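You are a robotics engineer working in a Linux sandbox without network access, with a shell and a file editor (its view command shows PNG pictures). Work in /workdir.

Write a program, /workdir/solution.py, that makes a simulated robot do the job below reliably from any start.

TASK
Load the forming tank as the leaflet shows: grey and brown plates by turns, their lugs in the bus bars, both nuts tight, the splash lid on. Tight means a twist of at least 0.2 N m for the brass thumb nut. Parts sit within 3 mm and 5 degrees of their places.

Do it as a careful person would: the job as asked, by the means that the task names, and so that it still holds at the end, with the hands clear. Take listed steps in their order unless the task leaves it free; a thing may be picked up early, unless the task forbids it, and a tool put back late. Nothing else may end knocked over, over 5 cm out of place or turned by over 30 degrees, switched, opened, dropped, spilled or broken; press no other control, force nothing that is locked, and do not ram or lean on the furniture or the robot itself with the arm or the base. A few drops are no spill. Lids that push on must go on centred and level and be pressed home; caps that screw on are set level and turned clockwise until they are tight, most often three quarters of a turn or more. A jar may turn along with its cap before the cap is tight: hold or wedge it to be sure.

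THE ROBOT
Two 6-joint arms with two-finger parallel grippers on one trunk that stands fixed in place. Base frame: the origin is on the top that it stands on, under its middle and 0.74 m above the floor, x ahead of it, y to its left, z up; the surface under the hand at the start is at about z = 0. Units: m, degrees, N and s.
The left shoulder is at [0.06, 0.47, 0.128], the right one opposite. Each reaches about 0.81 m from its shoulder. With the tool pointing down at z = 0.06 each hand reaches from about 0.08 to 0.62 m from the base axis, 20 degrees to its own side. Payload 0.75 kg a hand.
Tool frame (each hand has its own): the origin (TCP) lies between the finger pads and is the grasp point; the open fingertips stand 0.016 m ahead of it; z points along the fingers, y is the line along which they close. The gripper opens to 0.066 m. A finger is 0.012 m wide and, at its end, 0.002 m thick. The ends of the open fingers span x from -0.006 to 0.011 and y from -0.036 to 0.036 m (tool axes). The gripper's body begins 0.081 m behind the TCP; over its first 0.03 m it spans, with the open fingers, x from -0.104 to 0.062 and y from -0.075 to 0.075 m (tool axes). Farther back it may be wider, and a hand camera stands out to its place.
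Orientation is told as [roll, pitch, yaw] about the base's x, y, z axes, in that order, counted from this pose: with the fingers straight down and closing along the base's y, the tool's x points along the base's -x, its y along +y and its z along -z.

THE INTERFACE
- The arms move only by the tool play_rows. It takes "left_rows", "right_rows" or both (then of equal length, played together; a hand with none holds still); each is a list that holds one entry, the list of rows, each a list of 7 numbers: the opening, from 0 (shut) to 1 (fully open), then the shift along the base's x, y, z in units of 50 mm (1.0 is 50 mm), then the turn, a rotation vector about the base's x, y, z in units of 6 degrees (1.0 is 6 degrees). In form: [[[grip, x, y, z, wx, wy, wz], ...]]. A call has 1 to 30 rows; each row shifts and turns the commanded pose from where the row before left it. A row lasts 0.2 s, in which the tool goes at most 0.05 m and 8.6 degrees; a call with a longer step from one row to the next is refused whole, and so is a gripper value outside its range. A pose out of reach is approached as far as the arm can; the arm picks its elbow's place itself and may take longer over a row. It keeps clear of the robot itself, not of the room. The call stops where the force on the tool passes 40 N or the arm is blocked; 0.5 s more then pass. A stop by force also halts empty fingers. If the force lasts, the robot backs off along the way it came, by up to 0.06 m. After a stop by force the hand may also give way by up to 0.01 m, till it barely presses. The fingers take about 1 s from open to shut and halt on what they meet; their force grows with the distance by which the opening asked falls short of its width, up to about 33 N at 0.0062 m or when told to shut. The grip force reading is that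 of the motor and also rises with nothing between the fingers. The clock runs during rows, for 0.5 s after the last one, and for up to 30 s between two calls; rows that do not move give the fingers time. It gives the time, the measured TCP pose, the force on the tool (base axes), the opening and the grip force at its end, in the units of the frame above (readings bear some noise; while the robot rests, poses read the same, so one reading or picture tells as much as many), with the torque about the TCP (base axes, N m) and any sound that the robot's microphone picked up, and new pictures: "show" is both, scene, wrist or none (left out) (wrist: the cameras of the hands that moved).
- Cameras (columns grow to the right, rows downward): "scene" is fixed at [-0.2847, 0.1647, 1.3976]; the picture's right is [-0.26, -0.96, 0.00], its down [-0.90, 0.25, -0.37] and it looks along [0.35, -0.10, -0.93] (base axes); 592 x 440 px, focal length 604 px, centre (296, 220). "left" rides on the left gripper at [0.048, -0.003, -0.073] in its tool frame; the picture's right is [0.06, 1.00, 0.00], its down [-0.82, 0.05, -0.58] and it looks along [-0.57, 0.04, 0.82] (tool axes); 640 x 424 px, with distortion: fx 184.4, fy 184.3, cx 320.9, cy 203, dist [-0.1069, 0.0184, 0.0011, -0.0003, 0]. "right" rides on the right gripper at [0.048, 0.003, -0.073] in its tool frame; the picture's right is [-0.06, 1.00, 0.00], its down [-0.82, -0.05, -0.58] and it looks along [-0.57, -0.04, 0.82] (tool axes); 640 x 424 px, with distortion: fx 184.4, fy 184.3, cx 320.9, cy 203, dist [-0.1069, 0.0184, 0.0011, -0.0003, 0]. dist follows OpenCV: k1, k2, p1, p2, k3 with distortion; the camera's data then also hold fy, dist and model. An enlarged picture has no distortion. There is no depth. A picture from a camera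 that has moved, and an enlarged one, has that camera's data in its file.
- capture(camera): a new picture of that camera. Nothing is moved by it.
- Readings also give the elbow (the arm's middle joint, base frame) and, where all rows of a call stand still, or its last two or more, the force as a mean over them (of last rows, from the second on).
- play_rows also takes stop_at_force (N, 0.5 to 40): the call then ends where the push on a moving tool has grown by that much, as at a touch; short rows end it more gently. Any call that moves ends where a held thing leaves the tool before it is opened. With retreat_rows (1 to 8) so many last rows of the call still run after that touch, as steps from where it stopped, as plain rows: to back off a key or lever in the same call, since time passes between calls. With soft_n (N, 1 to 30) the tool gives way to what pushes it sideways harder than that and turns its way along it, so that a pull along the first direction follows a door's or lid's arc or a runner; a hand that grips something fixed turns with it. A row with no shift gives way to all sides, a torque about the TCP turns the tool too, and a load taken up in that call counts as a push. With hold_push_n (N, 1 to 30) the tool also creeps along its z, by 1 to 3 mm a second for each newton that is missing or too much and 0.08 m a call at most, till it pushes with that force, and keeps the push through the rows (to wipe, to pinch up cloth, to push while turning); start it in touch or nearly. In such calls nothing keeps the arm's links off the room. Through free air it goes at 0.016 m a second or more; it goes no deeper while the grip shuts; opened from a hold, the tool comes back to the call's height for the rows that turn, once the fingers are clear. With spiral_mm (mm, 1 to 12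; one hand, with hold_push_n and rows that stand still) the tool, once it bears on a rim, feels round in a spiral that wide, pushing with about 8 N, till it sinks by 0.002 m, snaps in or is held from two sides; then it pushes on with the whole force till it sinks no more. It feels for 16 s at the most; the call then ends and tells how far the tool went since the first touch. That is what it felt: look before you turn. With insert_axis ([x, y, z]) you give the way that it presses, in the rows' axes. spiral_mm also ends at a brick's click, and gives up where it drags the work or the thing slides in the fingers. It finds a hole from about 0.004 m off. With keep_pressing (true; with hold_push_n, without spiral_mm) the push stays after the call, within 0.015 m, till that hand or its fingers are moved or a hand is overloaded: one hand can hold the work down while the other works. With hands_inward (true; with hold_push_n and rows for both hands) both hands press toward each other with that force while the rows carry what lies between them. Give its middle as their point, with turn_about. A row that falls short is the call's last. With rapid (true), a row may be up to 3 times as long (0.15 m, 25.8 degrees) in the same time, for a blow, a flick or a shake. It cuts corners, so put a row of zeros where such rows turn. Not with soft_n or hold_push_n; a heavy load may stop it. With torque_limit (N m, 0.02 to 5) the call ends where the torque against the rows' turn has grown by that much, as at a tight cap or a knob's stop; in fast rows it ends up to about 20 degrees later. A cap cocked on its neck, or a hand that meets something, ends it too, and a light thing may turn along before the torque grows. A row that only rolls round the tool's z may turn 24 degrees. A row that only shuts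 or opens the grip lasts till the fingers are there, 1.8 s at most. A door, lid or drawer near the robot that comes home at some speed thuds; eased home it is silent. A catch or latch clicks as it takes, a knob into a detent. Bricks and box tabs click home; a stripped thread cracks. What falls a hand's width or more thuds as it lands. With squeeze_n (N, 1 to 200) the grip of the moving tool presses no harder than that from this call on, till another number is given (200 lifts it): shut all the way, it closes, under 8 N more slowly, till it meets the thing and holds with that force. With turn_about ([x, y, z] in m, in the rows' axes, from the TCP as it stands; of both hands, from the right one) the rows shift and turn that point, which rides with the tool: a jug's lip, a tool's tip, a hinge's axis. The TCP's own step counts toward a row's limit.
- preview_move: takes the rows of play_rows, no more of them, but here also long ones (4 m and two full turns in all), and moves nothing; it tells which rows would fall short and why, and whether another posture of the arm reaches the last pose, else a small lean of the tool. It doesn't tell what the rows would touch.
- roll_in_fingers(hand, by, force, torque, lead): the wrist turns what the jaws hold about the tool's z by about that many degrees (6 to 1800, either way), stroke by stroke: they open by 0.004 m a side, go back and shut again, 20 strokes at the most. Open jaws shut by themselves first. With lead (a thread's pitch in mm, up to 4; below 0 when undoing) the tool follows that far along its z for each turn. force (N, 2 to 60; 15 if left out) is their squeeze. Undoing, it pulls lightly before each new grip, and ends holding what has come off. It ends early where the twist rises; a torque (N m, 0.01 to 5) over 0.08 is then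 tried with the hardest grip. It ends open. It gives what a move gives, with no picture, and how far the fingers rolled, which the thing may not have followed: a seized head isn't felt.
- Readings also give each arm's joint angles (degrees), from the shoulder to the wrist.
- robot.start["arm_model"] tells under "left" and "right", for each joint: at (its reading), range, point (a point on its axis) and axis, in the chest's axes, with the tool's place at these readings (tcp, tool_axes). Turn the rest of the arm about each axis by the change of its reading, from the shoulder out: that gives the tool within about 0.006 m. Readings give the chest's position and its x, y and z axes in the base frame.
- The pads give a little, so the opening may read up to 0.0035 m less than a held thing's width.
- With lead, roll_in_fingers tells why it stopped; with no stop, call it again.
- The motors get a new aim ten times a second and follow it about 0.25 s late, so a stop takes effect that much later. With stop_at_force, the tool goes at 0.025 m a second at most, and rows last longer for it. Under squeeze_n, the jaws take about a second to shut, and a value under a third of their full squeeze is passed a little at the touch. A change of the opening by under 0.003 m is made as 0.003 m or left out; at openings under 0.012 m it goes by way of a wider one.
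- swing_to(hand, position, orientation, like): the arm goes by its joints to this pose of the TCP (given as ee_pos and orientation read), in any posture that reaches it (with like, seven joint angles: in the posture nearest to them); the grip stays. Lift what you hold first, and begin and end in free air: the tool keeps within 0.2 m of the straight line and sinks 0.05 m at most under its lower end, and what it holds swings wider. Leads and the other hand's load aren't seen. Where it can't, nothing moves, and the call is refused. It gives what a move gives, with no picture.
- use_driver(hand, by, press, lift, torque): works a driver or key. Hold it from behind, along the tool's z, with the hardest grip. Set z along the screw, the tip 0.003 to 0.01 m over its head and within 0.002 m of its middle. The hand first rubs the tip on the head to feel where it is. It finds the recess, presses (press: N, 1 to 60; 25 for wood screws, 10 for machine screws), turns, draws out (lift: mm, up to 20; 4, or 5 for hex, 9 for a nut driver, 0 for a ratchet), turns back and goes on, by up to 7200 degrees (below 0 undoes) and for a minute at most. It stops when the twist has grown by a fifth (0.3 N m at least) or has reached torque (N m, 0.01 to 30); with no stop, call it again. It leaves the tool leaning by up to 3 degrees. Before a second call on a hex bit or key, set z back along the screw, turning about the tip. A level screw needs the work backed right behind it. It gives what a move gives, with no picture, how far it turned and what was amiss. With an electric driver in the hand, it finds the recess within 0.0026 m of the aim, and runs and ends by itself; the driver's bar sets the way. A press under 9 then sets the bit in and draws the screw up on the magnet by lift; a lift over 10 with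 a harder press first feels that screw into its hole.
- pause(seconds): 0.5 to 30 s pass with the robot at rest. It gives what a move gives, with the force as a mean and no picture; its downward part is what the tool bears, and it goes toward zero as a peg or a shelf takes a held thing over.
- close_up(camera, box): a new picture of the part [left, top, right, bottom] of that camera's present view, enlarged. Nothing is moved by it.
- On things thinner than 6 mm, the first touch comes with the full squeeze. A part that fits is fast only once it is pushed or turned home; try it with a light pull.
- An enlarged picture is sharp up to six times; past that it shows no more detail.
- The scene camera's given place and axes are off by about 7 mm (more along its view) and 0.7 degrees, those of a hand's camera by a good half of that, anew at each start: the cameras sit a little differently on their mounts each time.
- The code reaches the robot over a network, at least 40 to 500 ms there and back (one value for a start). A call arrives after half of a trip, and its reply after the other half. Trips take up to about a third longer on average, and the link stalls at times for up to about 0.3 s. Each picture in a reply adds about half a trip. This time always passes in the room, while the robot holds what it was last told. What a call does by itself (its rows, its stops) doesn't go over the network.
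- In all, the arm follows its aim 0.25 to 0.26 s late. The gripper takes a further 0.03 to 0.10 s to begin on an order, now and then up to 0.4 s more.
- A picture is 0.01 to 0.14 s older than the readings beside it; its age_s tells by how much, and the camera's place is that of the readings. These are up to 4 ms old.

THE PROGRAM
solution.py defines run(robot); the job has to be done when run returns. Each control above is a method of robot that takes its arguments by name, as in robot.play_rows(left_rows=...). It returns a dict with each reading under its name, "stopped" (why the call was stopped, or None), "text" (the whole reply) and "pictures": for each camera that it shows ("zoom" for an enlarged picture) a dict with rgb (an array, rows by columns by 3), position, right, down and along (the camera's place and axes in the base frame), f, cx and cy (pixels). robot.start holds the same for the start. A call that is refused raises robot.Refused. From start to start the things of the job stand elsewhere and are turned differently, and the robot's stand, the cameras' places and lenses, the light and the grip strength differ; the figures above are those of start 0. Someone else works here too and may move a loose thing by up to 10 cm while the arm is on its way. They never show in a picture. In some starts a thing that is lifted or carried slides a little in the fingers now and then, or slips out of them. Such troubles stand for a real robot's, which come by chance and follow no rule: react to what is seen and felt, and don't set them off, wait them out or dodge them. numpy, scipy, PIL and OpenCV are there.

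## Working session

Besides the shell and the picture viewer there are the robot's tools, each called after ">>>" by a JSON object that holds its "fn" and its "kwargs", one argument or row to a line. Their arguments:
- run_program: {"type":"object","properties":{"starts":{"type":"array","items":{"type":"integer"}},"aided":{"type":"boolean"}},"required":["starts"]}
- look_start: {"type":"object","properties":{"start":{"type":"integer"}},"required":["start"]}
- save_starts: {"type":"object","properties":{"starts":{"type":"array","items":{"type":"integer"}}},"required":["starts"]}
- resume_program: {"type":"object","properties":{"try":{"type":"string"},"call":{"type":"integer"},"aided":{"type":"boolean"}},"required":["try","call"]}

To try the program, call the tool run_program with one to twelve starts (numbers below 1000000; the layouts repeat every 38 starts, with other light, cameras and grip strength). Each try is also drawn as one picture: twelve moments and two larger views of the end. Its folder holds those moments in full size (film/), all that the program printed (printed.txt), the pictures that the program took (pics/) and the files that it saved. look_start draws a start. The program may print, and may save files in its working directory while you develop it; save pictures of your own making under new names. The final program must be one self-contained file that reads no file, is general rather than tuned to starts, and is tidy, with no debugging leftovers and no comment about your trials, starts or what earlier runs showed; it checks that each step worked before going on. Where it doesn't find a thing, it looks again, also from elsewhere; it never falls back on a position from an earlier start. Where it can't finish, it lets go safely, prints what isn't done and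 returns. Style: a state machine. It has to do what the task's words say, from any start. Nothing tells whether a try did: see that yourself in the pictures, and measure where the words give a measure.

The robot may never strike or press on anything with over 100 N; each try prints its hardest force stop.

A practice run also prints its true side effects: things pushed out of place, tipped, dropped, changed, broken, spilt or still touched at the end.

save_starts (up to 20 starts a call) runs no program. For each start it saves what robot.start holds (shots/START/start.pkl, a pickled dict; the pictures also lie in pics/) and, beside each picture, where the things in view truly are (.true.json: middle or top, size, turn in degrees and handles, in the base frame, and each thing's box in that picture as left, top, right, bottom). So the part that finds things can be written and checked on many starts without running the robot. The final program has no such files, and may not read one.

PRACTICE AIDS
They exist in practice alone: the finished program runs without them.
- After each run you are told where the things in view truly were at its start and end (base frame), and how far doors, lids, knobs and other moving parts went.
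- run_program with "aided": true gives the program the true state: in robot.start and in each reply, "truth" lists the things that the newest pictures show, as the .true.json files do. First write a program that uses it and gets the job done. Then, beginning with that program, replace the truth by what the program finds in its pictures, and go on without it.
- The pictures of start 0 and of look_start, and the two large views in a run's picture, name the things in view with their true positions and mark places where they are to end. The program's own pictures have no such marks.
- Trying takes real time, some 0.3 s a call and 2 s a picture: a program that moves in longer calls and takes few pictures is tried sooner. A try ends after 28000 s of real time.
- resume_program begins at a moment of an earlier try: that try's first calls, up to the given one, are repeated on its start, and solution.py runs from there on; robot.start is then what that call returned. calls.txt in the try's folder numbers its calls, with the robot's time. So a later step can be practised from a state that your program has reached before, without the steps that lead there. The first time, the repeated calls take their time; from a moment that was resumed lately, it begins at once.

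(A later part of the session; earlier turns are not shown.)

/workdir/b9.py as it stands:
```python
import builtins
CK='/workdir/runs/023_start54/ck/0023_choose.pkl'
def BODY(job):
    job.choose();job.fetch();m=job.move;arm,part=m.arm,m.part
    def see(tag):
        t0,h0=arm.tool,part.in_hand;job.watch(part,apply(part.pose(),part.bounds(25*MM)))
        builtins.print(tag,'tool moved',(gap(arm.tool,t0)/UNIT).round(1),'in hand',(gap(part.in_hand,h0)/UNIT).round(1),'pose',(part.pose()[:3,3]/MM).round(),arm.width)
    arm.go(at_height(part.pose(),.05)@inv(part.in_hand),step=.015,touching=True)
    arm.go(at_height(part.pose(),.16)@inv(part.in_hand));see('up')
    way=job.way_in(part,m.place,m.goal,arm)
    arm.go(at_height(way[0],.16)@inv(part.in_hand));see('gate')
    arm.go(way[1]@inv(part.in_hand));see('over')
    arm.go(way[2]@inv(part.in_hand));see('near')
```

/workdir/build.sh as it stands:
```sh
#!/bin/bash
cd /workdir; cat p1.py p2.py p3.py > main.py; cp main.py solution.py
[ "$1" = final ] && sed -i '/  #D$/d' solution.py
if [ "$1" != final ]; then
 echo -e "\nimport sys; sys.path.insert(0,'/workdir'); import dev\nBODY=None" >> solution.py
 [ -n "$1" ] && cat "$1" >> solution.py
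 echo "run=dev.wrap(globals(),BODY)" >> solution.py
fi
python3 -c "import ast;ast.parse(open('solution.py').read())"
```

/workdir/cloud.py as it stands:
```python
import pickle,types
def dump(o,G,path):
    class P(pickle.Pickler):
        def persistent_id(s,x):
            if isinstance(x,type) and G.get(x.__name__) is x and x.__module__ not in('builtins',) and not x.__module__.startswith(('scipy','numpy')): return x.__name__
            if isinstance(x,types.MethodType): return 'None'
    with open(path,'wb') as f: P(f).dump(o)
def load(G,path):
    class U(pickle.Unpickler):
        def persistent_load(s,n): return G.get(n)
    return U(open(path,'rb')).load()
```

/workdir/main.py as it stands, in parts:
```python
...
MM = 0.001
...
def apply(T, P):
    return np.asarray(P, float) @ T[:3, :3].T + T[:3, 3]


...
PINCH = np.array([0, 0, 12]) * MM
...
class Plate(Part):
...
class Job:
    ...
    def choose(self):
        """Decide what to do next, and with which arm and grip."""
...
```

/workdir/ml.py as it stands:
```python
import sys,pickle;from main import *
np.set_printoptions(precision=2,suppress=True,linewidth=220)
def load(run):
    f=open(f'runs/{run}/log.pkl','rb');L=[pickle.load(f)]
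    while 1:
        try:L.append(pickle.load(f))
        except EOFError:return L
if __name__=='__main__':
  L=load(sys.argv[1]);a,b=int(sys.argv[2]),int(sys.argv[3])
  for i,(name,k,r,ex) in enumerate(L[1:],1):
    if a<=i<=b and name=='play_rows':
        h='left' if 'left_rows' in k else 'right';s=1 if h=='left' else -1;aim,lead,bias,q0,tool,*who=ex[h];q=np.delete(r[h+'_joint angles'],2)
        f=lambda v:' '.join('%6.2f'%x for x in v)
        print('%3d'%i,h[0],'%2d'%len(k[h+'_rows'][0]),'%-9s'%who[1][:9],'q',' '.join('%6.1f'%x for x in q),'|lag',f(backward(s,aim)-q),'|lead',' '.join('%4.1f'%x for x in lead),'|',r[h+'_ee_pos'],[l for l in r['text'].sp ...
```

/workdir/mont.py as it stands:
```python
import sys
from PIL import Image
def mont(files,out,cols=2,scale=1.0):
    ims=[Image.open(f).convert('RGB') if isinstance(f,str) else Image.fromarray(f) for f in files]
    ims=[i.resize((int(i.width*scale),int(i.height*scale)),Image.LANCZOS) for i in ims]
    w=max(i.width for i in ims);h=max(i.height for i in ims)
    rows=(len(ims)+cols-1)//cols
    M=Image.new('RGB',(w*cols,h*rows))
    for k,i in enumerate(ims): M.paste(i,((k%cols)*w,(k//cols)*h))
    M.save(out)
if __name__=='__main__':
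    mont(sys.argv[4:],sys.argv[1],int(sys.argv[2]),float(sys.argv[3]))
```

```bash
cd /workdir; sed -i 's#023_start54/ck/0023#023_start51/ck/0017#' b9.py; ./build.sh b9.py; grep -h SLID runs/01[5-9]*/log.txt runs/02[0-3]*/log.txt | grep -v "0\.[0-4][0-9]* \[" | cut -c1-90 | tail -25; cat sl.py | head -24
```

```text
[180 270s] SLID 0.6 0.66 [-1.7 -0.1  1.  -0.3  0.4  0.4]
[54 99s] SLID 0.67 0.77 [-0.1 -2.5 -0.7 -0.5 -0.2 -0.1]
[306 528s] SLID 0.6 0.64 [-0.  -0.2 -2.2  0.  -1.5 -0.5]
[190 297s] SLID 0.27 0.61 [ -1.8   0.3   3.    0.9 -15.5  -0.8]
[180 267s] SLID 0.3 0.58 [ -0.9   0.2   0.8   0.8 -15.6  -0.5]
[185 312s] SLID 0.65 0.71 [ 0.9  3.1 -0.9  1.3  0.2  0.2]
[194 322s] SLID 0.62 0.7 [ 0.   2.9 -0.4  1.3  0.1  0.3]
[323 434s] SLID 0.55 0.66 [-16.8  -0.3  -3.   -0.   -2.   -0.6]
[347 643s] SLID 0.48 0.74 [19.2 -0.2 -0.2  0.   0.2  0.4]
[375 687s] SLID 0.63 0.79 [12.7  0.2 -0.4  0.  -0.1  0.2]
[273 382s] SLID 0.51 0.76 [16.7 -0.2  1.2 -0.   0.2 -0. ]
[26 47s] SLID 0.56 0.63 [ 7.8 -0.1 -5.8  0.   0.9 -0.8]
[614 760s] SLID 0.7 0.75 [-0.4  0.1 -2.2 -0.1  5.7  0. ]
[477 717s] SLID 3.5 0.51 0.64 [ 0.4  0.6  0.3  0.1  8.9 -0. ]
[234 439s] SLID 10 0.58 0.64 [ 0.4  2.9 -1.   0.3  0.1  0.4]
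[534 753s] SLID 10 0.45 0.5 [-0.3 -0.2 -0.8  0.2 -3.7 -0.9]
[643 860s] SLID 3.5 0.47 0.53 [-4.9  0.5  2.4  0.2 -4.1 -0.8]
[345 534s] SLID 3.5 0.73 0.77 [-2.5 -0.1  0.5 -0.  -8.1 -0. ]
[562 900s] SLID 3.5 0.76 0.8 [ 1.   0.  -2.  -0.1  0.3  0.1]
import sys,glob,numpy as np
from ml import load
for pat in sys.argv[1:]:
  for d in sorted(glob.glob(f'runs/{pat}_*')):
    if 'left the tool' not in open(d+'/printed.txt').read(): continue
    L=load(d[5:])
    for i,(name,k,r,ex) in enumerate(L[1:],1):
        if r.get('stopped') and 'left the tool' in r['stopped']:
            h='left' if 'left_rows' in k else 'right'
            prev=next(x[2] for x in L[i-1:0:-1] if x[0]=='play_rows')
            print(d[5:],i,h,ex[h][5:],'rows',len(k[h+'_rows'][0]),r['stopped'][8:18],'from',prev[h+'_ee_pos'],'to',r[h+'_ee_pos'],'w',prev[h+'_grip_width'],r[h+'_grip_width'],'dt %.1f'%(r['t']-prev['t']),[l[:60] for l in r['text'].split('\n') if 'sound' in l or 'heard' in l])
```

>>> {"fn": "resume_program", "kwargs": {
  "try": "023_start51",
  "call": 17,
  "aided": true
}}

```text
start 51: the program ran to its end; ended at 76 s after 19 calls; force stops 0; side effects: ft neg is still touched; picture: runs/025_start51/film.png
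truly, at the start (base frame, m): small negative plate middle [0.255, 0.356, 0.058], turned -90.0 degrees; small negative plate middle [0.255, 0.325, 0.058], turned 90.0 degrees; small negative plate middle [0.255, 0.288, 0.058], turned -90.0 degrees; small negative plate middle [0.255, 0.254, 0.058], turned 90.0 degrees; small negative plate middle [0.255, 0.223, 0.058], turned -90.0 degrees; small positive plate middle [0.255, -0.171, 0.058], turned -90.0 degrees; small positive plate middle [0.255, -0.202, 0.058], turned 90.0 degrees; small positive plate middle [0.255, -0.239, 0.058], turned -90.0 degrees; small positive plate middle [0.255, -0.273, 0.058], turned 90.0 degrees; red bus bar middle [0.071, -0.233, 0.008], turned -85.0 degrees; blue bus bar middle [0.089, 0.255, 0.008], turned 111.0 degrees; splash lid middle [0.111, 0.044, 0.02], turned -103.0 degrees; brass thumb nut middle [0.2, -0.328, 0.008], turned 180.0 degrees; brass thumb nut middle [0.251, -0.373, 0.008], turned 129.0 degrees; tank leaflet middle [0.506, 0.152, 0.133], turned -83.0 degrees
truly, at the end (base frame, m): small negative plate middle [0.249, -0.009, 0.144], turned -90.0 degrees; small negative plate middle [0.255, 0.325, 0.058], turned 90.0 degrees; small negative plate middle [0.255, 0.288, 0.058], turned -90.0 degrees; small negative plate middle [0.255, 0.254, 0.058], turned 90.0 degrees; small negative plate middle [0.255, 0.223, 0.058], turned -90.0 degrees; small positive plate middle [0.255, -0.171, 0.058], turned -90.0 degrees; small positive plate middle [0.255, -0.202, 0.058], turned 90.0 degrees; small positive plate middle [0.255, -0.239, 0.058], turned -90.0 degrees; small positive plate middle [0.255, -0.273, 0.058], turned 90.0 degrees; red bus bar middle [0.071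, -0.233, 0.008], turned -85.0 degrees; blue bus bar middle [0.089, 0.255, 0.008], turned 111.0 degrees; splash lid middle [0.111, 0.044, 0.02], turned -103.0 degrees; brass thumb nut middle [0.2, -0.328, 0.008], turned 180.0 degrees; brass thumb nut middle [0.251, -0.373, 0.008], turned 129.0 degrees; tank leaflet middle [0.506, 0.152, 0.133], turned -83.0 degrees
[10 62s] SLID 10 0.29 0.82 [ -6.4  -0.5 -31.9  -0.2 -30.2   0.4]
up tool moved [ 1.7  0.2 -1.6 -0.4 -0.1 -0.6] in hand [-16.9  -0.8  40.9   0.  -30.2  -0.4] pose [ 26. 329. 128.] 0.002
[13 66s] SLID 3.5 0.6 0.78 [ 6.9 -0.   9.5  1.4  0.7  0.9]
gate tool moved [ 3.5 -4.   2.7  0.5 -0.4  0.2] in hand [ -4.    2.4 -10.9  -1.4   0.7  -0.7] pose [  8.  66. 171.] 0.002
over tool moved [ 1.4 -0.4 -2.3 -0.  -0.1  0.1] in hand [ 0.2 -2.3 -0.5  1.5 -0.5  0.6] pose [-10. -42. 109.] 0.002
near tool moved [ 0.2  0.5 -0.5  0.2  0.   0. ] in hand [ 1.6  0.1 -0.6  0.   1.3 -0.1] pose [-11. -39.  92.] 0.002
real 53 s, in calls 37 s, cpu 16 s, calls 19, cal [260.34  30.42  -0.15   1.36   0.44  -0.36  -3.15   0.06   2.69   2.27   2.04  -2.16  -5.2    1.97   2.3 ]
```

```bash
cd /workdir; python3 sl.py 016 018 020 022 023 | cut -c1-175 | sed 's/(.go., //' | tail -32 | awk '{print $1,$2,$3,$4,$5,$6,$7,$8,$9,"z",$13,$17,"w",$19,$20}'; python3 mont.py v/a.png 2 1 runs/024_start54/fits/0009.jpg runs/024_start54/fits/0010.jpg runs/025_start51/fits/0009.jpg runs/025_start51/fits/0010.jpg
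```

```text
018_start12 46 left 'carry') rows 4 in row 4 z 0.2878, 0.2865, w w 0.0017
018_start14 332 right 'carry') rows 5 in row 5 z -0.3579, -0.3642, w w 0.0231
018_start14 428 right 'travel') rows 20 in row 5 z -0.3576, -0.3537, w w 0.0247
018_start30 125 left 'carry') rows 4 in row 4 z 0.2088, 0.2092, w w 0.0016
018_start9 210 right 'carry') rows 4 in row 4 z -0.1689, -0.168, w w 0.0016
020_start14 239 right 'carry') rows 4 in row 4 z -0.2434, -0.2436, w w 0.0018
020_start18 250 right 'carry') rows 4 in row 4 z -0.2443, -0.2436, w w 0.0018
020_start24 142 right 'carry') rows 4 in row 4 z -0.2042, -0.2036, w w 0.0016
020_start30 48 right 'carry') rows 9 in row 6 z 0.0082, 0.0093, w w 0.0016
020_start30 162 left 'lower') rows 10 in row 8 z 0.0474, 0.048, w w 0.0016
020_start30 427 right 'carry') rows 5 in row 5 z -0.3718, -0.3716, w w 0.0232
020_start7 49 left 'carry') rows 4 in row 4 z 0.3583, 0.36, w w 0.0016
020_start9 74 left 'carry') rows 4 in row 4 z 0.3587, 0.3595, w w 0.0016
022_start19 72 left 'carry') rows 4 in row 4 z 0.2294, 0.2276, w w 0.0015
022_start19 157 right 'carry') rows 4 in row 4 z -0.2717, -0.2714, w w 0.0017
022_start34 47 right 'carry') rows 9 in row 6 z -0.0404, -0.0396, w w 0.0016
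022_start34 314 right 'carry') rows 4 in row 4 z -0.3381, -0.3371, w w 0.0017
022_start36 74 left 'carry') rows 4 in row 4 z 0.3567, 0.3557, w w 0.0015
022_start36 303 left 'travel') rows 28 in row 15 z 0.0694] 0.1713] w 0.0158 0.0
023_start39 163 right 'carry') rows 9 in row 6 z -0.0272, -0.0257, w w 0.0015
023_start39 224 left 'carry') rows 4 in row 4 z 0.2224, 0.2221, w w 0.0015
023_start48 329 right 'travel') rows 25 in row 5 z 0.044, -0.0696, w w 0.0179
023_start51 25 left 'travel') rows 19 in row 16 z 0.1255] 0.2062] w 0.002 0.0
023_start56 124 left 'carry') rows 4 in row 4 z 0.3243, 0.3244, w w 0.0017
023_start56 233 right 'carry') rows 4 in row 4 z -0.1761, -0.1756, w w 0.0017
```

View /workdir/v/a.png

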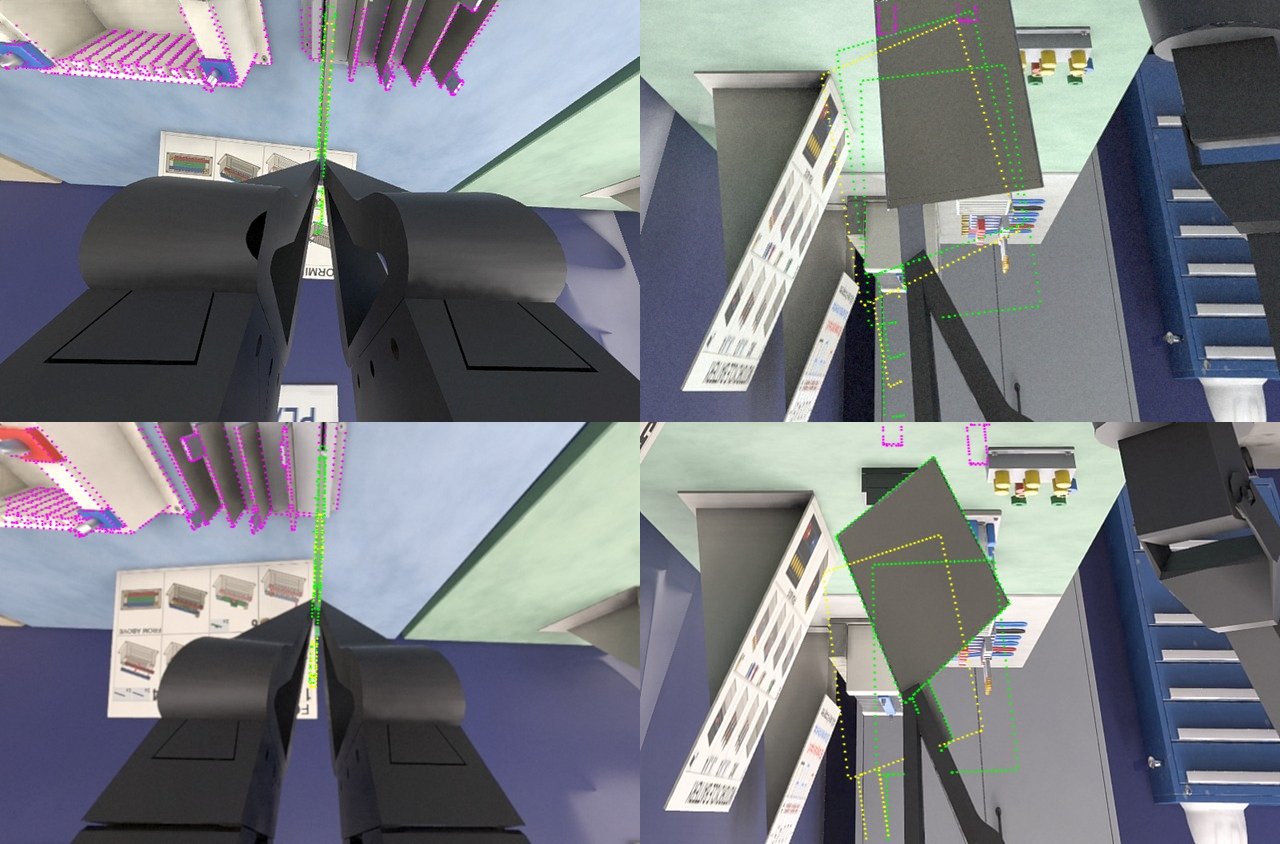

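```bash
cd /workdir; python3 - <<'E'
import cloud,main
from main import *
for c in('023_start51/ck/0017','023_start54/ck/0023'):
    j=cloud.load(vars(main),f'runs/{c}_choose.pkl');j.choose();print(apply(j.move.grasp,PINCH)/MM)
E
sed -n 27,60p pl.py
```

```text
MOVE left grey plate -> grey plate in slot 9 14.8 [  0. -20.   0.] 0 14
[19.  0. 68.]
MOVE left grey plate -> grey plate in slot 1 19.4 [  0. -28.   0.] 0 14
[19.  0. 73.]
  for s in map(int,sys.argv[2:]):
    job=setup(s);out=[];t=time.time()
    if sys.argv[1]=='l':
        for p in job.places[:9]:
            p.done=True;next(q for q in job.parts if q.colour==p.colour and not in_tank(q.T)).T=p.T
    while 1:
        try: st=job.choose()
        except Trouble as e:
            out.append('!!'+str(e));next(p for p in job.places if not p.done).done=True;continue
        if st==job.finish:break
        if st==job.search: out.append('missing');next(p for p in job.places if not p.done).done=True
        if st==job.tighten: next(p for p in job.places if not p.done).done=True
        if st==job.fetch:
            m=job.move;a=angles((m.goal@m.grasp)[:3,:3]@DOWN)
            T=m.part.T@pose(R=turn(m.spin))
            out.append('%s>%s t%d c%d h%d/%d e%d'%(m.arm.name[0],m.place.name.split()[-1] if 'slot' in m.place.name else m.place.colour,-a[1],m.cost,1e3*job.headroom(m.part,T,m.grasp,m.opening),1e3*job.headroom(m.part,m.goal,m.grasp,m.part.leaving),m.arm.joints(job.way_in(m.part,m.place,m.goal,m.arm)[-1]@m.grasp)[2]))
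            m.part.T=m.goal;m.part.loose=False;m.part.seated=True
    print(s,job.calibration.x[:2],' | '.join(out),'%.0fs'%(time.time()-t),flush=True)
```

```bash
cd /workdir; python3 pl.py a 0 5 1 2 13 10 | cut -d'|' -f1-11 | cut -c1-300 > /tmp/a.txt & python3 - > /tmp/b.txt <<'E'
import sys,main,runpy
main.Plate.grips=lambda s,arm:[(.3*tilt+.1*ahead+(h-68),0,tilt,(ahead+3,0,h)) for tilt in (0,10,20,28,36) for ahead in ((0,6) if s.colour=='grey' else (0,8,16)) for h in (68,73)]
sys.argv='pl.py a 0 5 1 2 13 10'.split();runpy.run_path('pl.py',run_name='__main__')
E
wait; sed 's/ e[0-9]* |/ |/g' /tmp/a.txt | cut -c1-190; cut -d'|' -f1-11 /tmp/b.txt | sed 's/ e[0-9]* |/ |/g'| cut -c1-190
```

```text
0 [310.  30.] l>9 t28 c23 h0/16 | l>7 t10 c3 h0/0 | l>5 t0 c0 h0/0 | l>3 t0 c1 h0/0 | l>1 t0 c5 h0/10 | r>6 t19 c8 h0/6 | l>2 t10 c8 h0/0 | r>4 t28 c14 h0/8 | r>6 t19 c9 h0/6 | r>8 t0 c3 h0/
5 [310. -20.] l>5 t19 c6 h0/0 | r>9 t0 c6 h0/10 | l>7 t36 c14 h0/0 | l>5 t19 c6 h0/0 | l>3 t0 c3 h0/0 | l>1 t0 c5 h0/10 | r>2 t19 c10 h0/6 | r>4 t10 c4 h0/4 | r>6 t0 c2 h0/2 | r>8 t0 c2 h0/2
1 [310. -70.] l>3 t28 c12 h0/0 | r>9 t0 c4 h0/10 | l>3 t28 c12 h0/0 | r>7 t0 c0 h0/0 | l>3 t28 c11 h0/0 | r>5 t0 c0 h0/0 | l>3 t28 c11 h0/0 | l>1 t19 c14 h0/14 | r>2 t0 c1 h0/2 | r>4 t0 c0 h
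2 [260. -20.] l>5 t10 c3 h0/0 | r>9 t0 c4 h0/10 | l>7 t28 c12 h0/0 | l>5 t10 c3 h0/0 | l>3 t0 c1 h0/0 | l>1 t0 c5 h0/10 | r>2 t10 c6 h0/4 | r>4 t0 c0 h0/2 | r>6 t0 c2 h0/2 | r>8 t0 c2 h0/2 |
13 [260.  30.] l>9 t19 c14 h0/18 | l>7 t0 c0 h0/0 | l>5 t0 c0 h0/0 | l>3 t0 c1 h0/0 | l>1 t0 c5 h0/10 | r>6 t0 c2 h0/2 | l>2 t0 c5 h0/0 | r>4 t19 c11 h0/6 | r>6 t0 c4 h0/2 | r>8 t0 c2 h0/2 |
10 [210.  30.] l>9 t0 c6 h0/10 | l>7 t0 c0 h0/0 | l>5 t0 c0 h0/0 | l>3 t0 c1 h0/0 | l>1 t0 c5 h0/10 | r>6 t0 c0 h0/2 | l>2 t0 c5 h0/0 | r>4 t10 c7 h0/4 | r>6 t0 c1 h0/2 | r>8 t0 c2 h0/2 | l>
0 [310.  30.] l>9 t28 c24 h0/34 | l>7 t10 c3 h0/0 | l>5 t0 c0 h0/0 | l>3 t0 c1 h0/0 | l>1 t0 c5 h0/10 | r>6 t19 c8 h0/6 | l>2 t10 c8 h0/0 | r>4 t28 c14 h0/8 | r>6 t19 c9 h0/6 | r>8 t0 c3 h0/
5 [310. -20.] l>5 t19 c6 h0/0 | r>9 t0 c6 h0/10 | l>7 t36 c14 h0/0 | l>5 t19 c6 h0/0 | l>3 t0 c3 h0/0 | l>1 t0 c5 h0/10 | r>2 t19 c10 h0/6 | r>4 t10 c4 h0/4 | r>6 t0 c2 h0/2 | r>8 t0 c2 h0/2
1 [310. -70.] l>3 t28 c12 h0/0 | r>9 t0 c4 h0/10 | l>3 t28 c12 h0/0 | r>7 t0 c0 h0/0 | l>3 t28 c11 h0/0 | r>5 t0 c0 h0/0 | l>3 t28 c11 h0/0 | l>1 t19 c13 h0/14 | r>2 t0 c1 h0/2 | r>4 t0 c0 h
2 [260. -20.] l>5 t10 c3 h0/0 | r>9 t0 c4 h0/10 | l>7 t28 c12 h0/0 | l>5 t10 c3 h0/0 | l>3 t0 c1 h0/0 | l>1 t0 c5 h0/10 | r>2 t10 c6 h0/4 | r>4 t0 c0 h0/2 | r>6 t0 c2 h0/2 | r>8 t0 c2 h0/2 |
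13 [260.  30.] l>9 t19 c17 h0/28 | l>7 t0 c0 h0/0 | l>5 t0 c0 h0/0 | l>3 t0 c1 h0/0 | l>1 t0 c5 h0/10 | r>6 t0 c2 h0/2 | l>2 t0 c5 h0/0 | r>4 t19 c11 h0/6 | r>6 t0 c4 h0/2 | r>8 t0 c2 h0/2 |
10 [210.  30.] l>9 t0 c6 h0/10 | l>7 t0 c0 h0/0 | l>5 t0 c0 h0/0 | l>3 t0 c1 h0/0 | l>1 t0 c5 h0/10 | r>6 t0 c0 h0/2 | l>2 t0 c5 h0/0 | r>4 t10 c7 h0/4 | r>6 t0 c1 h0/2 | r>8 t0 c2 h0/2 | l>
```

```bash
cd /workdir && wc -l p1.py p2.py p3.py && cat build.sh && cat p3.py | sed -n 1,420p
```

```text
  352 p1.py
  344 p2.py
  783 p3.py
 1479 total
#!/bin/bash
cd /workdir; cat p1.py p2.py p3.py > main.py; cp main.py solution.py
[ "$1" = final ] && sed -i '/  #D$/d' solution.py
if [ "$1" != final ]; then
 echo -e "\nimport sys; sys.path.insert(0,'/workdir'); import dev\nBODY=None" >> solution.py
 [ -n "$1" ] && cat "$1" >> solution.py
 echo "run=dev.wrap(globals(),BODY)" >> solution.py
fi
python3 -c "import ast;ast.parse(open('solution.py').read())"


# ---------------------------------------------------------------- the parts and their places

THREAD_PITCH, STROKE, TIGHT = 1.25 * MM, 280, .35
FOOT_RADIUS, SIGHT = .125, .35
PATIENCE = 8
TRIAL_SHIFTS = np.array([(0, 0), (0, 0), (0, 1.5), (0, -1.5), (1.2, 0), (-1.2, 0), (0, 3), (0, -3)]) * MM
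LOOKOUTS = (-.16, .22, -90), (0, .42, -90), (-.1, .05, -90), (.1, .35, -20), (0, .29, -90), (.1, .48, 0), (-.1, .3, 0)


class Trouble(Exception):
    """A step did not work."""


class Place:
    """Where a part goes: its pose there, and the heights at which it has to pass a narrow opening."""

    def __init__(self, name, colour, T, mouths):
        self.name, self.colour, self.T, self.mouths = name, colour, T, mouths
        self.done = False


def leaflet_places():
    """In the leaflet's order. Slots count from the left; grey lugs go to the blue side, brown ones to the red."""
    places = [Place(f'{colour} plate in slot {slot}', colour, pose((0, (5 - slot) * SLOT_PITCH, TANK_FLOOR), turn(yaw)),
                    [TANK_RIM])
              for colour, yaw, slots in (('grey', 0, (9, 7, 5, 3, 1)), ('brown', 180, (2, 4, 6, 8))) for slot in slots]
    sides = ('blue', 1), ('red', -1)
    places += [Place(f'{colour} bar', colour, pose((s * POST_X, 0, PEDESTAL_TOP), turn(90)), [STUD_TOP])
               for colour, s in sides]
    places += [Place(f'nut on the {colour} bar', 'brass', pose((s * POST_X, s * POST_Y, BAR_TOP)), [STUD_TOP])
               for colour, s in sides]
    return places + [Place('splash lid', 'green', pose((0, 0, LID_SEAT), turn(90)), [NUT_TOP, BLOCK_TOP])]


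class Part:
    """A part has the pose T while it rests (None if that is not known), and in_hand while an arm holds it.

    Each kind is pinched across its own y axis. It gives, in mm: its thickness there, the fingers' opening to
    take it and to let it go, and how closely it has to be lined up along the tank's x and y.
    """
    turns = (0, 180)
    rest = 0

    def __init__(self, colour, shape, T=None):
        self.colour, self.shape, self.T = colour, shape, T
        self.name = f'{colour} {type(self).__name__.lower()}'
        self.holder = self.in_hand = self.last = None
        self.loose, self.seated = True, False

    def pose(self):
        return self.holder.tool @ self.in_hand if self.holder else self.T

    def forget(self):
        """Give up where the part is, so that it will be looked for."""
        self.last = self.pose()
        self.holder, self.T, self.loose, self.seated = None, None, True, False

    def bounds(self, margin):
        points = self.shape.edges[:, 0]
        return box(*np.c_[points.min(0) - margin, points.max(0) + margin].ravel())

    def face(self):
        """Points spread over the plain, coloured side that shows best."""
        return np.linspace((-.47 * self.length, 0, self.top), (.47 * self.length, 0, self.top), 40) * MM

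    def cover(self, views, T):
        """How much of that side would have the part's colour in the views, were it at pose T."""
        tints = np.vstack([view.colours(apply(T, self.face())) for view in views])
        return has_colour(tints, self.colour).sum() / max(len(tints), 10)

    def goal(self, place, yaw):
        return place.T

    def carrying_height(self):
        return ABOVE_ALL

    def is_held(self):
        return max(.7, self.thickness - 4.5) < self.holder.width / MM < self.thickness + 2.5


class Plate(Part):
    thickness, taking, leaving, within, askew = 3, 14, 8, (1, 1.6), 1.2
    play, turns = (2, 1, 2.5, 1.2, 2.5, 1), (0,)

    def face(self):
        return np.mgrid[-32:33:8, 0:1, 8:73:4].reshape(3, -1).T * MM

    def carrying_height(self):
        return LUG_TOP + 10 * MM if in_tank(self.T) else ABOVE_ALL

    def grips(self, arm):
        """(cost, the hand's yaw and tilt, the pinch's offset from the goal in mm) for each way to hold it."""
        return [(.3 * tilt + .1 * ahead + (height - 68), 0, tilt, (ahead + 3, 0, height))
                for tilt in (0, 10, 20, 28, 36) for ahead in (0, 8, 16) for height in (68, 73)]


class Bar(Part):
    thickness, taking, leaving, within, askew = 16, 40, 28, (.8, .8), .6
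    play, length, width, top = (3, 1, 2.5, .3, 2, .7), 206, 16, 16

    def grips(self, arm):
        return [(.2 * tilt + .3 * aside, -90 * arm.side, tilt, (0, arm.side * aside, 8 + tilt / 12))
                for tilt in (0, 10, 20, 28) for aside in (0, 20, 40)]


class Nut(Part):
    thickness, taking, leaving, within, askew = 25, 44, 36, (.8, .8), 1.5
    play, length, width, top = (2, 1, 2, .5, 1.5, .1), 26, 26, 13
    turns = range(0, 360, 30)
    rest = 7.5 * MM

    def face(self):
        return post(0, 0, [(9, 15)], 24) * MM

    def goal(self, place, yaw):
        return place.T @ pose(R=turn(yaw))

    def grips(self, arm):
        return [(.5 * tilt + .05 * abs(swing), swing - 60 * arm.side, tilt, (0, 0, 9.5))
                for tilt in (0, 15, 25, 33, 40) for swing in (0, -30, 30)]


class Lid(Part):
    thickness, taking, leaving, within, askew = 12, 32, 20, (1, .8), 1
    play, length, width, top = (3, 1, 2.5, .7, 2, .7), 162, 33, 4

    def grips(self, arm):
        return [(.2 * tilt + .5 * (height - 26), -90 * arm.side, tilt, (0, 0, height))
                for tilt in (0, 10, 20, 28) for height in (26, 31, 35)]


class Move:
    """An arm takes a part to its goal at a place. grasp is the tool's pose on the part, once that is turned by spin."""

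    def __init__(self, cost, arm, part, place, goal, grasp, spin):
        self.cost, self.arm, self.part, self.place = cost, arm, part, place
        self.goal, self.grasp, self.spin = goal, grasp, spin
        self.opening, self.pick, self.trials, self.retries = part.taking, None, 0, 0


# ---------------------------------------------------------------- the job

class Job:
    def __init__(self, robot):
        self.robot = robot
        self.calibration = Calibration()
        self.arms = [Arm(robot, name, self.calibration) for name in ('left', 'right')]
        self.parts = [Bar('blue', BAR), Bar('red', BAR), Lid('green', LID), Nut('brass', NUT), Nut('brass', NUT)]
        self.parts += [Plate(colour, PLATE_BODY, T) for colour in RACKS for T in rack_slots(colour)]
        self.uncounted = list(RACKS)
        self.places = leaflet_places()
        self.leaflet = self.move = None
        self.failed_picks, self.troubles = [], []

    # ------------------------------------------------------------ seeing

    def other(self, arm):
        return self.arms[arm is self.arms[0]]

    def scenery(self, without=None, loose=True):
        resting = [p for p in self.parts
                   if p.T is not None and not p.holder and p is not without and (loose or not p.loose)]
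        return sum((p.shape.at(p.T) for p in resting), FIXTURES)

    def body(self):
        return ROBOT.at(inv(self.calibration.station()))

    def hands(self):
        return sum((hand_shape(arm.width).at(arm.tool).grown(1 * MM) for arm in self.arms), Shape())

    def look(self, arm, points=None, without=None):
        """Take a picture, and correct the hand's pose by the fixtures in it."""
        view = arm.view(points)
        view.hands = self.hands()
        unsure = [p for p in self.parts if p.holder or p.loose and p.T is not None]
        view.screen = sum((p.shape.at(p.pose()).grown((1.5 if p.holder else 4) * MM) for p in unsure), view.hands)
        pivot, scenery = pose(arm.tool[:3, 3]), self.scenery(without, loose=False)
        doubt = self.calibration.doubt(arm.side, arm.q) + (1, 1, 1.5, .3, .3, .3)
        fit = Fit([view], scenery, pivot, doubt, inv(pivot))
        if fit.score < .5 and fit.count > 200:
            afresh = Fit([view], scenery, pivot, (8, 8, 8, 2, 2, 2), inv(pivot), search=8000)
            if afresh.score > max(.5, fit.score + .07) and afresh.count > 200:
                print('The hand is found afresh', arm.name, round(fit.score, 2), round(afresh.score, 2), (afresh.x / UNIT).round(1))  #D
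                self.calibration.forget(arm.side)
                fit = afresh
        if fit.score > .4:
            arm.found_at(inv(fit.T) @ arm.tool, fit.spread)
            view.T = arm.tool @ arm.mount
        return view

    def measure(self, part, views, sigma, about=(0, 0, 0), T=None):
        for view in views:
            view.screen = self.scenery(part) + view.hands
        T = part.pose() if T is None else T
        return Fit(views, part.shape, T @ pose(about), sigma, inv(pose(about)))

    def spot(self, colour, view, whole=True):
        """Note where the view shows loose parts of a colour nearby (whole ones only, or halves too), and return them."""
        parts = [p for p in self.parts if p.colour == colour and p.loose and not p.holder]
        view.screen, fits = FIXTURES + view.hands + self.body(), []
        for part in parts[:1]:
            for T, length, width, bare in Plan(view, part.top * MM).blobs(colour):
                missing = part.length - length / MM
                sized = -25 < missing < (15 if whole else .55 * part.length) and width / MM < part.width + 25
                if sized and bare > .4 and np.linalg.norm(gap(T, view.T)[:2]) < SIGHT:
                    ends = np.linspace(-missing / 2, missing / 2, max(1, int(missing / 12) + 1)) * (missing > 12)
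                    fits.append(max((Fit([view], part.shape, T @ pose((x * MM, 0, 0)), (6, 4, 3, .7, .7, 2.5))
                                     for x in ends), key=lambda f: f.score + part.cover([view], f.T)))
        seen = []
        for fit in sorted((f for f in fits if f.score > .5), key=lambda f: -f.score)[:len(parts)]:
            part = min((p for p in parts if p not in seen),
                       key=lambda p: .04 if p.T is None else np.linalg.norm(gap(p.T, fit.T)[:2]))
            part.T = fit.T
            seen.append(part)
        return seen

    def confirm(self, part, view):
        """Refine a loose part's pose; False if the view shows that it does not lie there."""
        fit = self.measure(part, [view], (5, 4, 2, .7, .7, 2.5))
        part.T = fit.T
        view.screen += self.body()
        cover = part.cover([view], fit.T)
        view.screen += part.shape.at(fit.T).grown(3 * MM)
        beyond = [(s * (part.length / 2 + d), 0, 0) for s in (-1, 1) for d in range(12, 37, 4)]
        runs_on = has_colour(view.colours(apply(fit.T, np.array(beyond) * MM)), part.colour).sum()
        print('confirm', round(fit.score, 2), round(cover, 2), runs_on, (fit.x / UNIT).round(1))  #D
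        return fit.score > .5 and cover > .45 and runs_on < 3

    def watch(self, part, region):
        """Measure with both hands' cameras how a part sits in the fingers."""
        arm = part.holder
        self.feel(part)
        views = [self.look(arm, region), self.look(self.other(arm), region)]
        about, T = apply(inv(part.in_hand), PINCH), arm.tool @ pinched(part.in_hand)
        fit = self.measure(part, views, part.play, about, T)
        for k in (3.5, 10):
            if k < 5 or fit.score < .6:
                slid = self.measure(part, views, np.multiply(part.play, (k, 1, k / 1.5, 1, min(k, 6), 1)), about, T)
                if slid.score > fit.score + .04:
                    print('SLID', k, round(fit.score, 2), round(slid.score, 2), (slid.x / UNIT).round(1))  #D
                    fit = slid
        if fit.score < .35:
            raise Trouble(f'the {part.name} is not seen in the hand')
        part.in_hand = inv(arm.tool) @ fit.T

    def lug_evidence(self, plate, views):
        """Above zero if the views show a plate's lug on its +x side, below zero if on the other."""
        evidence = 0
        for view in views:
            view.screen = self.scenery(plate) + view.hands
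            T = Fit([view], PLATE_BODY, plate.T, (.7, 1.5, .5, 1.5, .5, .7)).T
            here, there = [Fit([view], LUG, T @ pose(R=turn(yaw)), (.4, .8, .4, .3, .2, .2), search=100) for yaw in (0, 180)]
            evidence += here.score - there.score
        return evidence

    def survey(self, part):
        """Both hands' views of a part that rests in the tank."""
        region = apply(part.T, part.bounds(25 * MM))
        return [self.look(arm, region, without=part) for arm in self.arms]

    def orient(self, plate, views):
        """Turn a plate, so far known by its outline alone, to the side where the views show its lug."""
        evidence = self.lug_evidence(plate, views)
        print(plate.colour, round(evidence, 2))  #D
        plate.T, plate.shape = plate.T @ pose(R=turn(180 * (evidence < 0))), PLATE

    def landings(self, plate):
        """(pose, sigma) for the ways in which a plate can come to rest below the spot where it was last known."""
        slots = [(p.T, TANK_RIM) for p in self.places if p.colour in RACKS]
        slots += [(T, RACK_RIM) for colour in RACKS for T in rack_slots(colour)]
        others = [p.T for p in self.parts if isinstance(p, Plate) and p.T is not None]
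        for T, rim in slots:
            away = [np.linalg.norm(gap(T, other)[:2]) for other in (plate.last, *others)]
            if away[0] < 45 * MM and min(away[1:]) > SLOT_PITCH / 2:
                yield T, (.7, 1, .5, 2, .5, .7)
                for way in (1, -1):
                    for pitch, depth in ((11, 20), (13, 9), (20, 13)):
                        yield at_height(T, rim - depth * MM) @ pose(R=turn(0, way * pitch)), (3, 1, 4, 2, 4, 1)
                    for lean in (18, 33) * (rim == RACK_RIM):
                        yield at_height(T, rim) @ pose(R=turn(0, 0, way * lean)), (4, 8, 1, 7, 1, 4)

    # ------------------------------------------------------------ planning

    def next_place(self):
        return next((p for p in self.places if not p.done), None)

    def occupant(self, place):
        return next((p for p in self.parts if p.colour == place.colour and p.T is not None
                     and np.linalg.norm(gap(p.T, place.T)[:2]) < SLOT_PITCH / 2), None)

    def lookouts(self, part):
        """(arm, pose) from which to look for a loose part: above the spot where it was last known, then all round."""
        arms = self.arms[::1 if part.colour == 'blue' else -1]
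        found = [(arm, hand_pose((x, arm.side * y, .22), arm.side * yaw)) for arm in arms for x, y, yaw in LOOKOUTS]
        if part.last is not None:
            arm = self.arms[bool(part.last[1, 3] < 0)]
            spots = np.linspace(part.last[:2, 3], (0, arm.side * .29), 3, endpoint=False)
            found = [(arm, hand_pose((x, y, .22), -90 * arm.side)) for x, y in spots] + found
        return [(arm, T) for arm, T in found if arm.reaches(T) and self.crowding(HAND, [T]) < 5]

    def crowding(self, load, poses):
        """A cost that grows as the hand and its load come near the leaflet or the robot's body."""
        walls = self.leaflet + self.body()
        return sum(max(0, 30 - walls.distance(load.at(T)) / MM) ** 2 / 20 for T in poses)

    def pick_cost(self, arm, pick, lifted):
        strain = max(0, 50 - arm.joints(lifted)[2]) * .3 + max(0, abs(arm.joints(pick)[5]) - 60) * .02
        failures = sum(by is arm and np.abs(gap(T, pick) / UNIT).max() < 12 for by, T in self.failed_picks)
        return strain + self.crowding(HAND, [pick]) + 15 * failures

    def headroom(self, part, T, grasp, opening):
        """How far above its pose T the part must stay for the hand to keep clear of the things around."""
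        around, hand = self.scenery(part), hand_shape(opening * MM, camera=True)
        for lift in np.arange(0, 40, 2) * MM:
            if hand.at(shifted(T @ grasp, z=lift)).distance(around) > 1.5 * MM:
                break
        return lift

    @staticmethod
    def way_in(part, place, goal, arm):
        """The part's poses from the clear air down to the place's first opening."""
        near = at_height(goal, place.mouths[0] + 10 * MM)
        if not isinstance(part, Plate):
            return [at_height(near, ABOVE_ALL), near]
        over = at_height(near, LUG_TOP + 10 * MM)
        gate = shifted(over, y=arm.side * 66 * MM - over[1, 3], z=ABOVE_ALL - over[2, 3])
        return [over, near] if in_tank(part.T) else [gate, over, near]

    def plan(self, part, place, arms=None):
        """The best Move that takes the part from where it rests to the place, or None."""
        moves = []
        for arm in arms or self.arms:
            for cost, yaw, tilt, offset in part.grips(arm):
                goal, hand = part.goal(place, yaw), hand_pose((0, 0, 0), yaw, -tilt)
                grasp = inv(goal) @ shifted(hand, *(goal[:3, 3] + np.array(offset) * MM - apply(hand, PINCH)))
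                way = [T @ grasp for T in self.way_in(part, place, goal, arm)]
                if not arm.reaches(goal @ grasp, *way):
                    continue
                strain = max(0, 50 - arm.joints(way[-1])[2]) * .3
                for spin in part.turns:
                    T = part.T @ pose(R=turn(spin))
                    pick, lifted = T @ grasp, at_height(T, part.carrying_height()) @ grasp
                    if arm.reaches(pick, lifted):
                        total = cost + strain + self.pick_cost(arm, pick, lifted)
                        moves.append(Move(total, arm, part, place, goal, grasp, spin))
        best = None
        for move in sorted(moves, key=lambda m: m.cost):
            if best and move.cost >= best.cost:
                break
            for move.opening in [part.taking] * (not in_tank(part.T)) + [part.leaving + 2]:
                taking = self.headroom(part, part.T @ pose(R=turn(move.spin)), move.grasp, move.opening)
                if not taking:
                    break
                move.cost += 2
            leaving = self.headroom(part, move.goal, move.grasp, part.leaving)
            squeeze = (3 * taking + (.4 if isinstance(part, Plate) else 3) * leaving) / MM
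            move.cost += squeeze
            if squeeze < 30 and move.cost < (best.cost if best else 120):
                best = move
        return best

    def plan_relay(self, part, place):
        """A Move to a free slot from which the other arm can take the plate on."""
        options, start = [], part.T
        for via in self.places:
            if via.colour == place.colour and via is not place and not self.occupant(via):
                first = self.plan(part, via)
                part.T = via.T
                second = first and self.plan(part, place, [self.other(first.arm)])
                part.T = start
                if second:
                    options.append((first.cost + second.cost, first))
        return min(options, key=lambda o: o[0])[1] if options else None

    # ------------------------------------------------------------ moving

    def travel(self, arm, *poses, height=ABOVE_ALL):
        """Rise clear of everything, cross to above the first pose and go on through the poses."""
        held = [p for p in self.parts if p.holder is arm]
        load = sum((p.shape.at(p.in_hand) for p in held), HAND)
        rise, cross = [shifted(T, z=max(0, height - apply(T, load.edges[:, 0])[:, 2].min())) for T in (arm.tool, poses[0])]
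        open_air = (-.04, arm.side * .2), (.03, arm.side * .32)
        detours = [[]] + [[pose((*xy, T[2, 3]), T[:3, :3]) for T in (rise, cross)] for xy in open_air]
        detour = min(detours, key=lambda via: 5 * len(via) + self.crowding(
            load, [self.calibration.tool(arm.side, q) for q in arm.way([rise, *via, cross], .04)]))
        if detour: print('detour', detour[0][:3, 3])  #D
        way = [rise, *detour, cross, *poses]
        way = [T for T, before in zip(way, [arm.tool] + way) if np.abs(gap(T, before) / UNIT).max() > 3]
        if way and not arm.go(*way):
            for part in held:
                self.feel(part)
            raise Trouble(f'the {arm.name} arm was stopped on its way')

    def stand_by(self, arm, post=None):
        post = hand_pose((0, arm.side * .29, .2), -90 * arm.side) if post is None else post
        if np.abs(gap(arm.tool, post) / UNIT).max() > 20:
            self.travel(arm, post)
        if arm.opening < FULL_OPENING:
            arm.grip(FULL_OPENING)

    def line_up(self, part, goal):
        """Bring the held part to a pose by sight."""
        arm, within = part.holder, np.array([*part.within, 3])
        region = apply(goal, part.bounds(25 * MM))
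        for attempt in range(7):
            before = part.in_hand
            self.watch(part, region)
            part.in_hand = nudged(before, gap(part.in_hand, before) / (1 + (attempt > 1)))
            miss = gap(part.pose(), goal) / UNIT
            print('miss', miss.round(1))  #D
            leeway = 1 + max(0, attempt - 3) / 4
            if (abs(miss[:3]) < leeway * within).all() and abs(miss[3:]).max() < leeway * part.askew:
                return
            arm.settle(goal @ inv(part.in_hand), within * .7, part.in_hand[:3, 3], part.askew * .7, tries=7)
        raise Trouble(f'the {part.name} cannot be lined up')

    @staticmethod
    def lower(part, goal, z):
```

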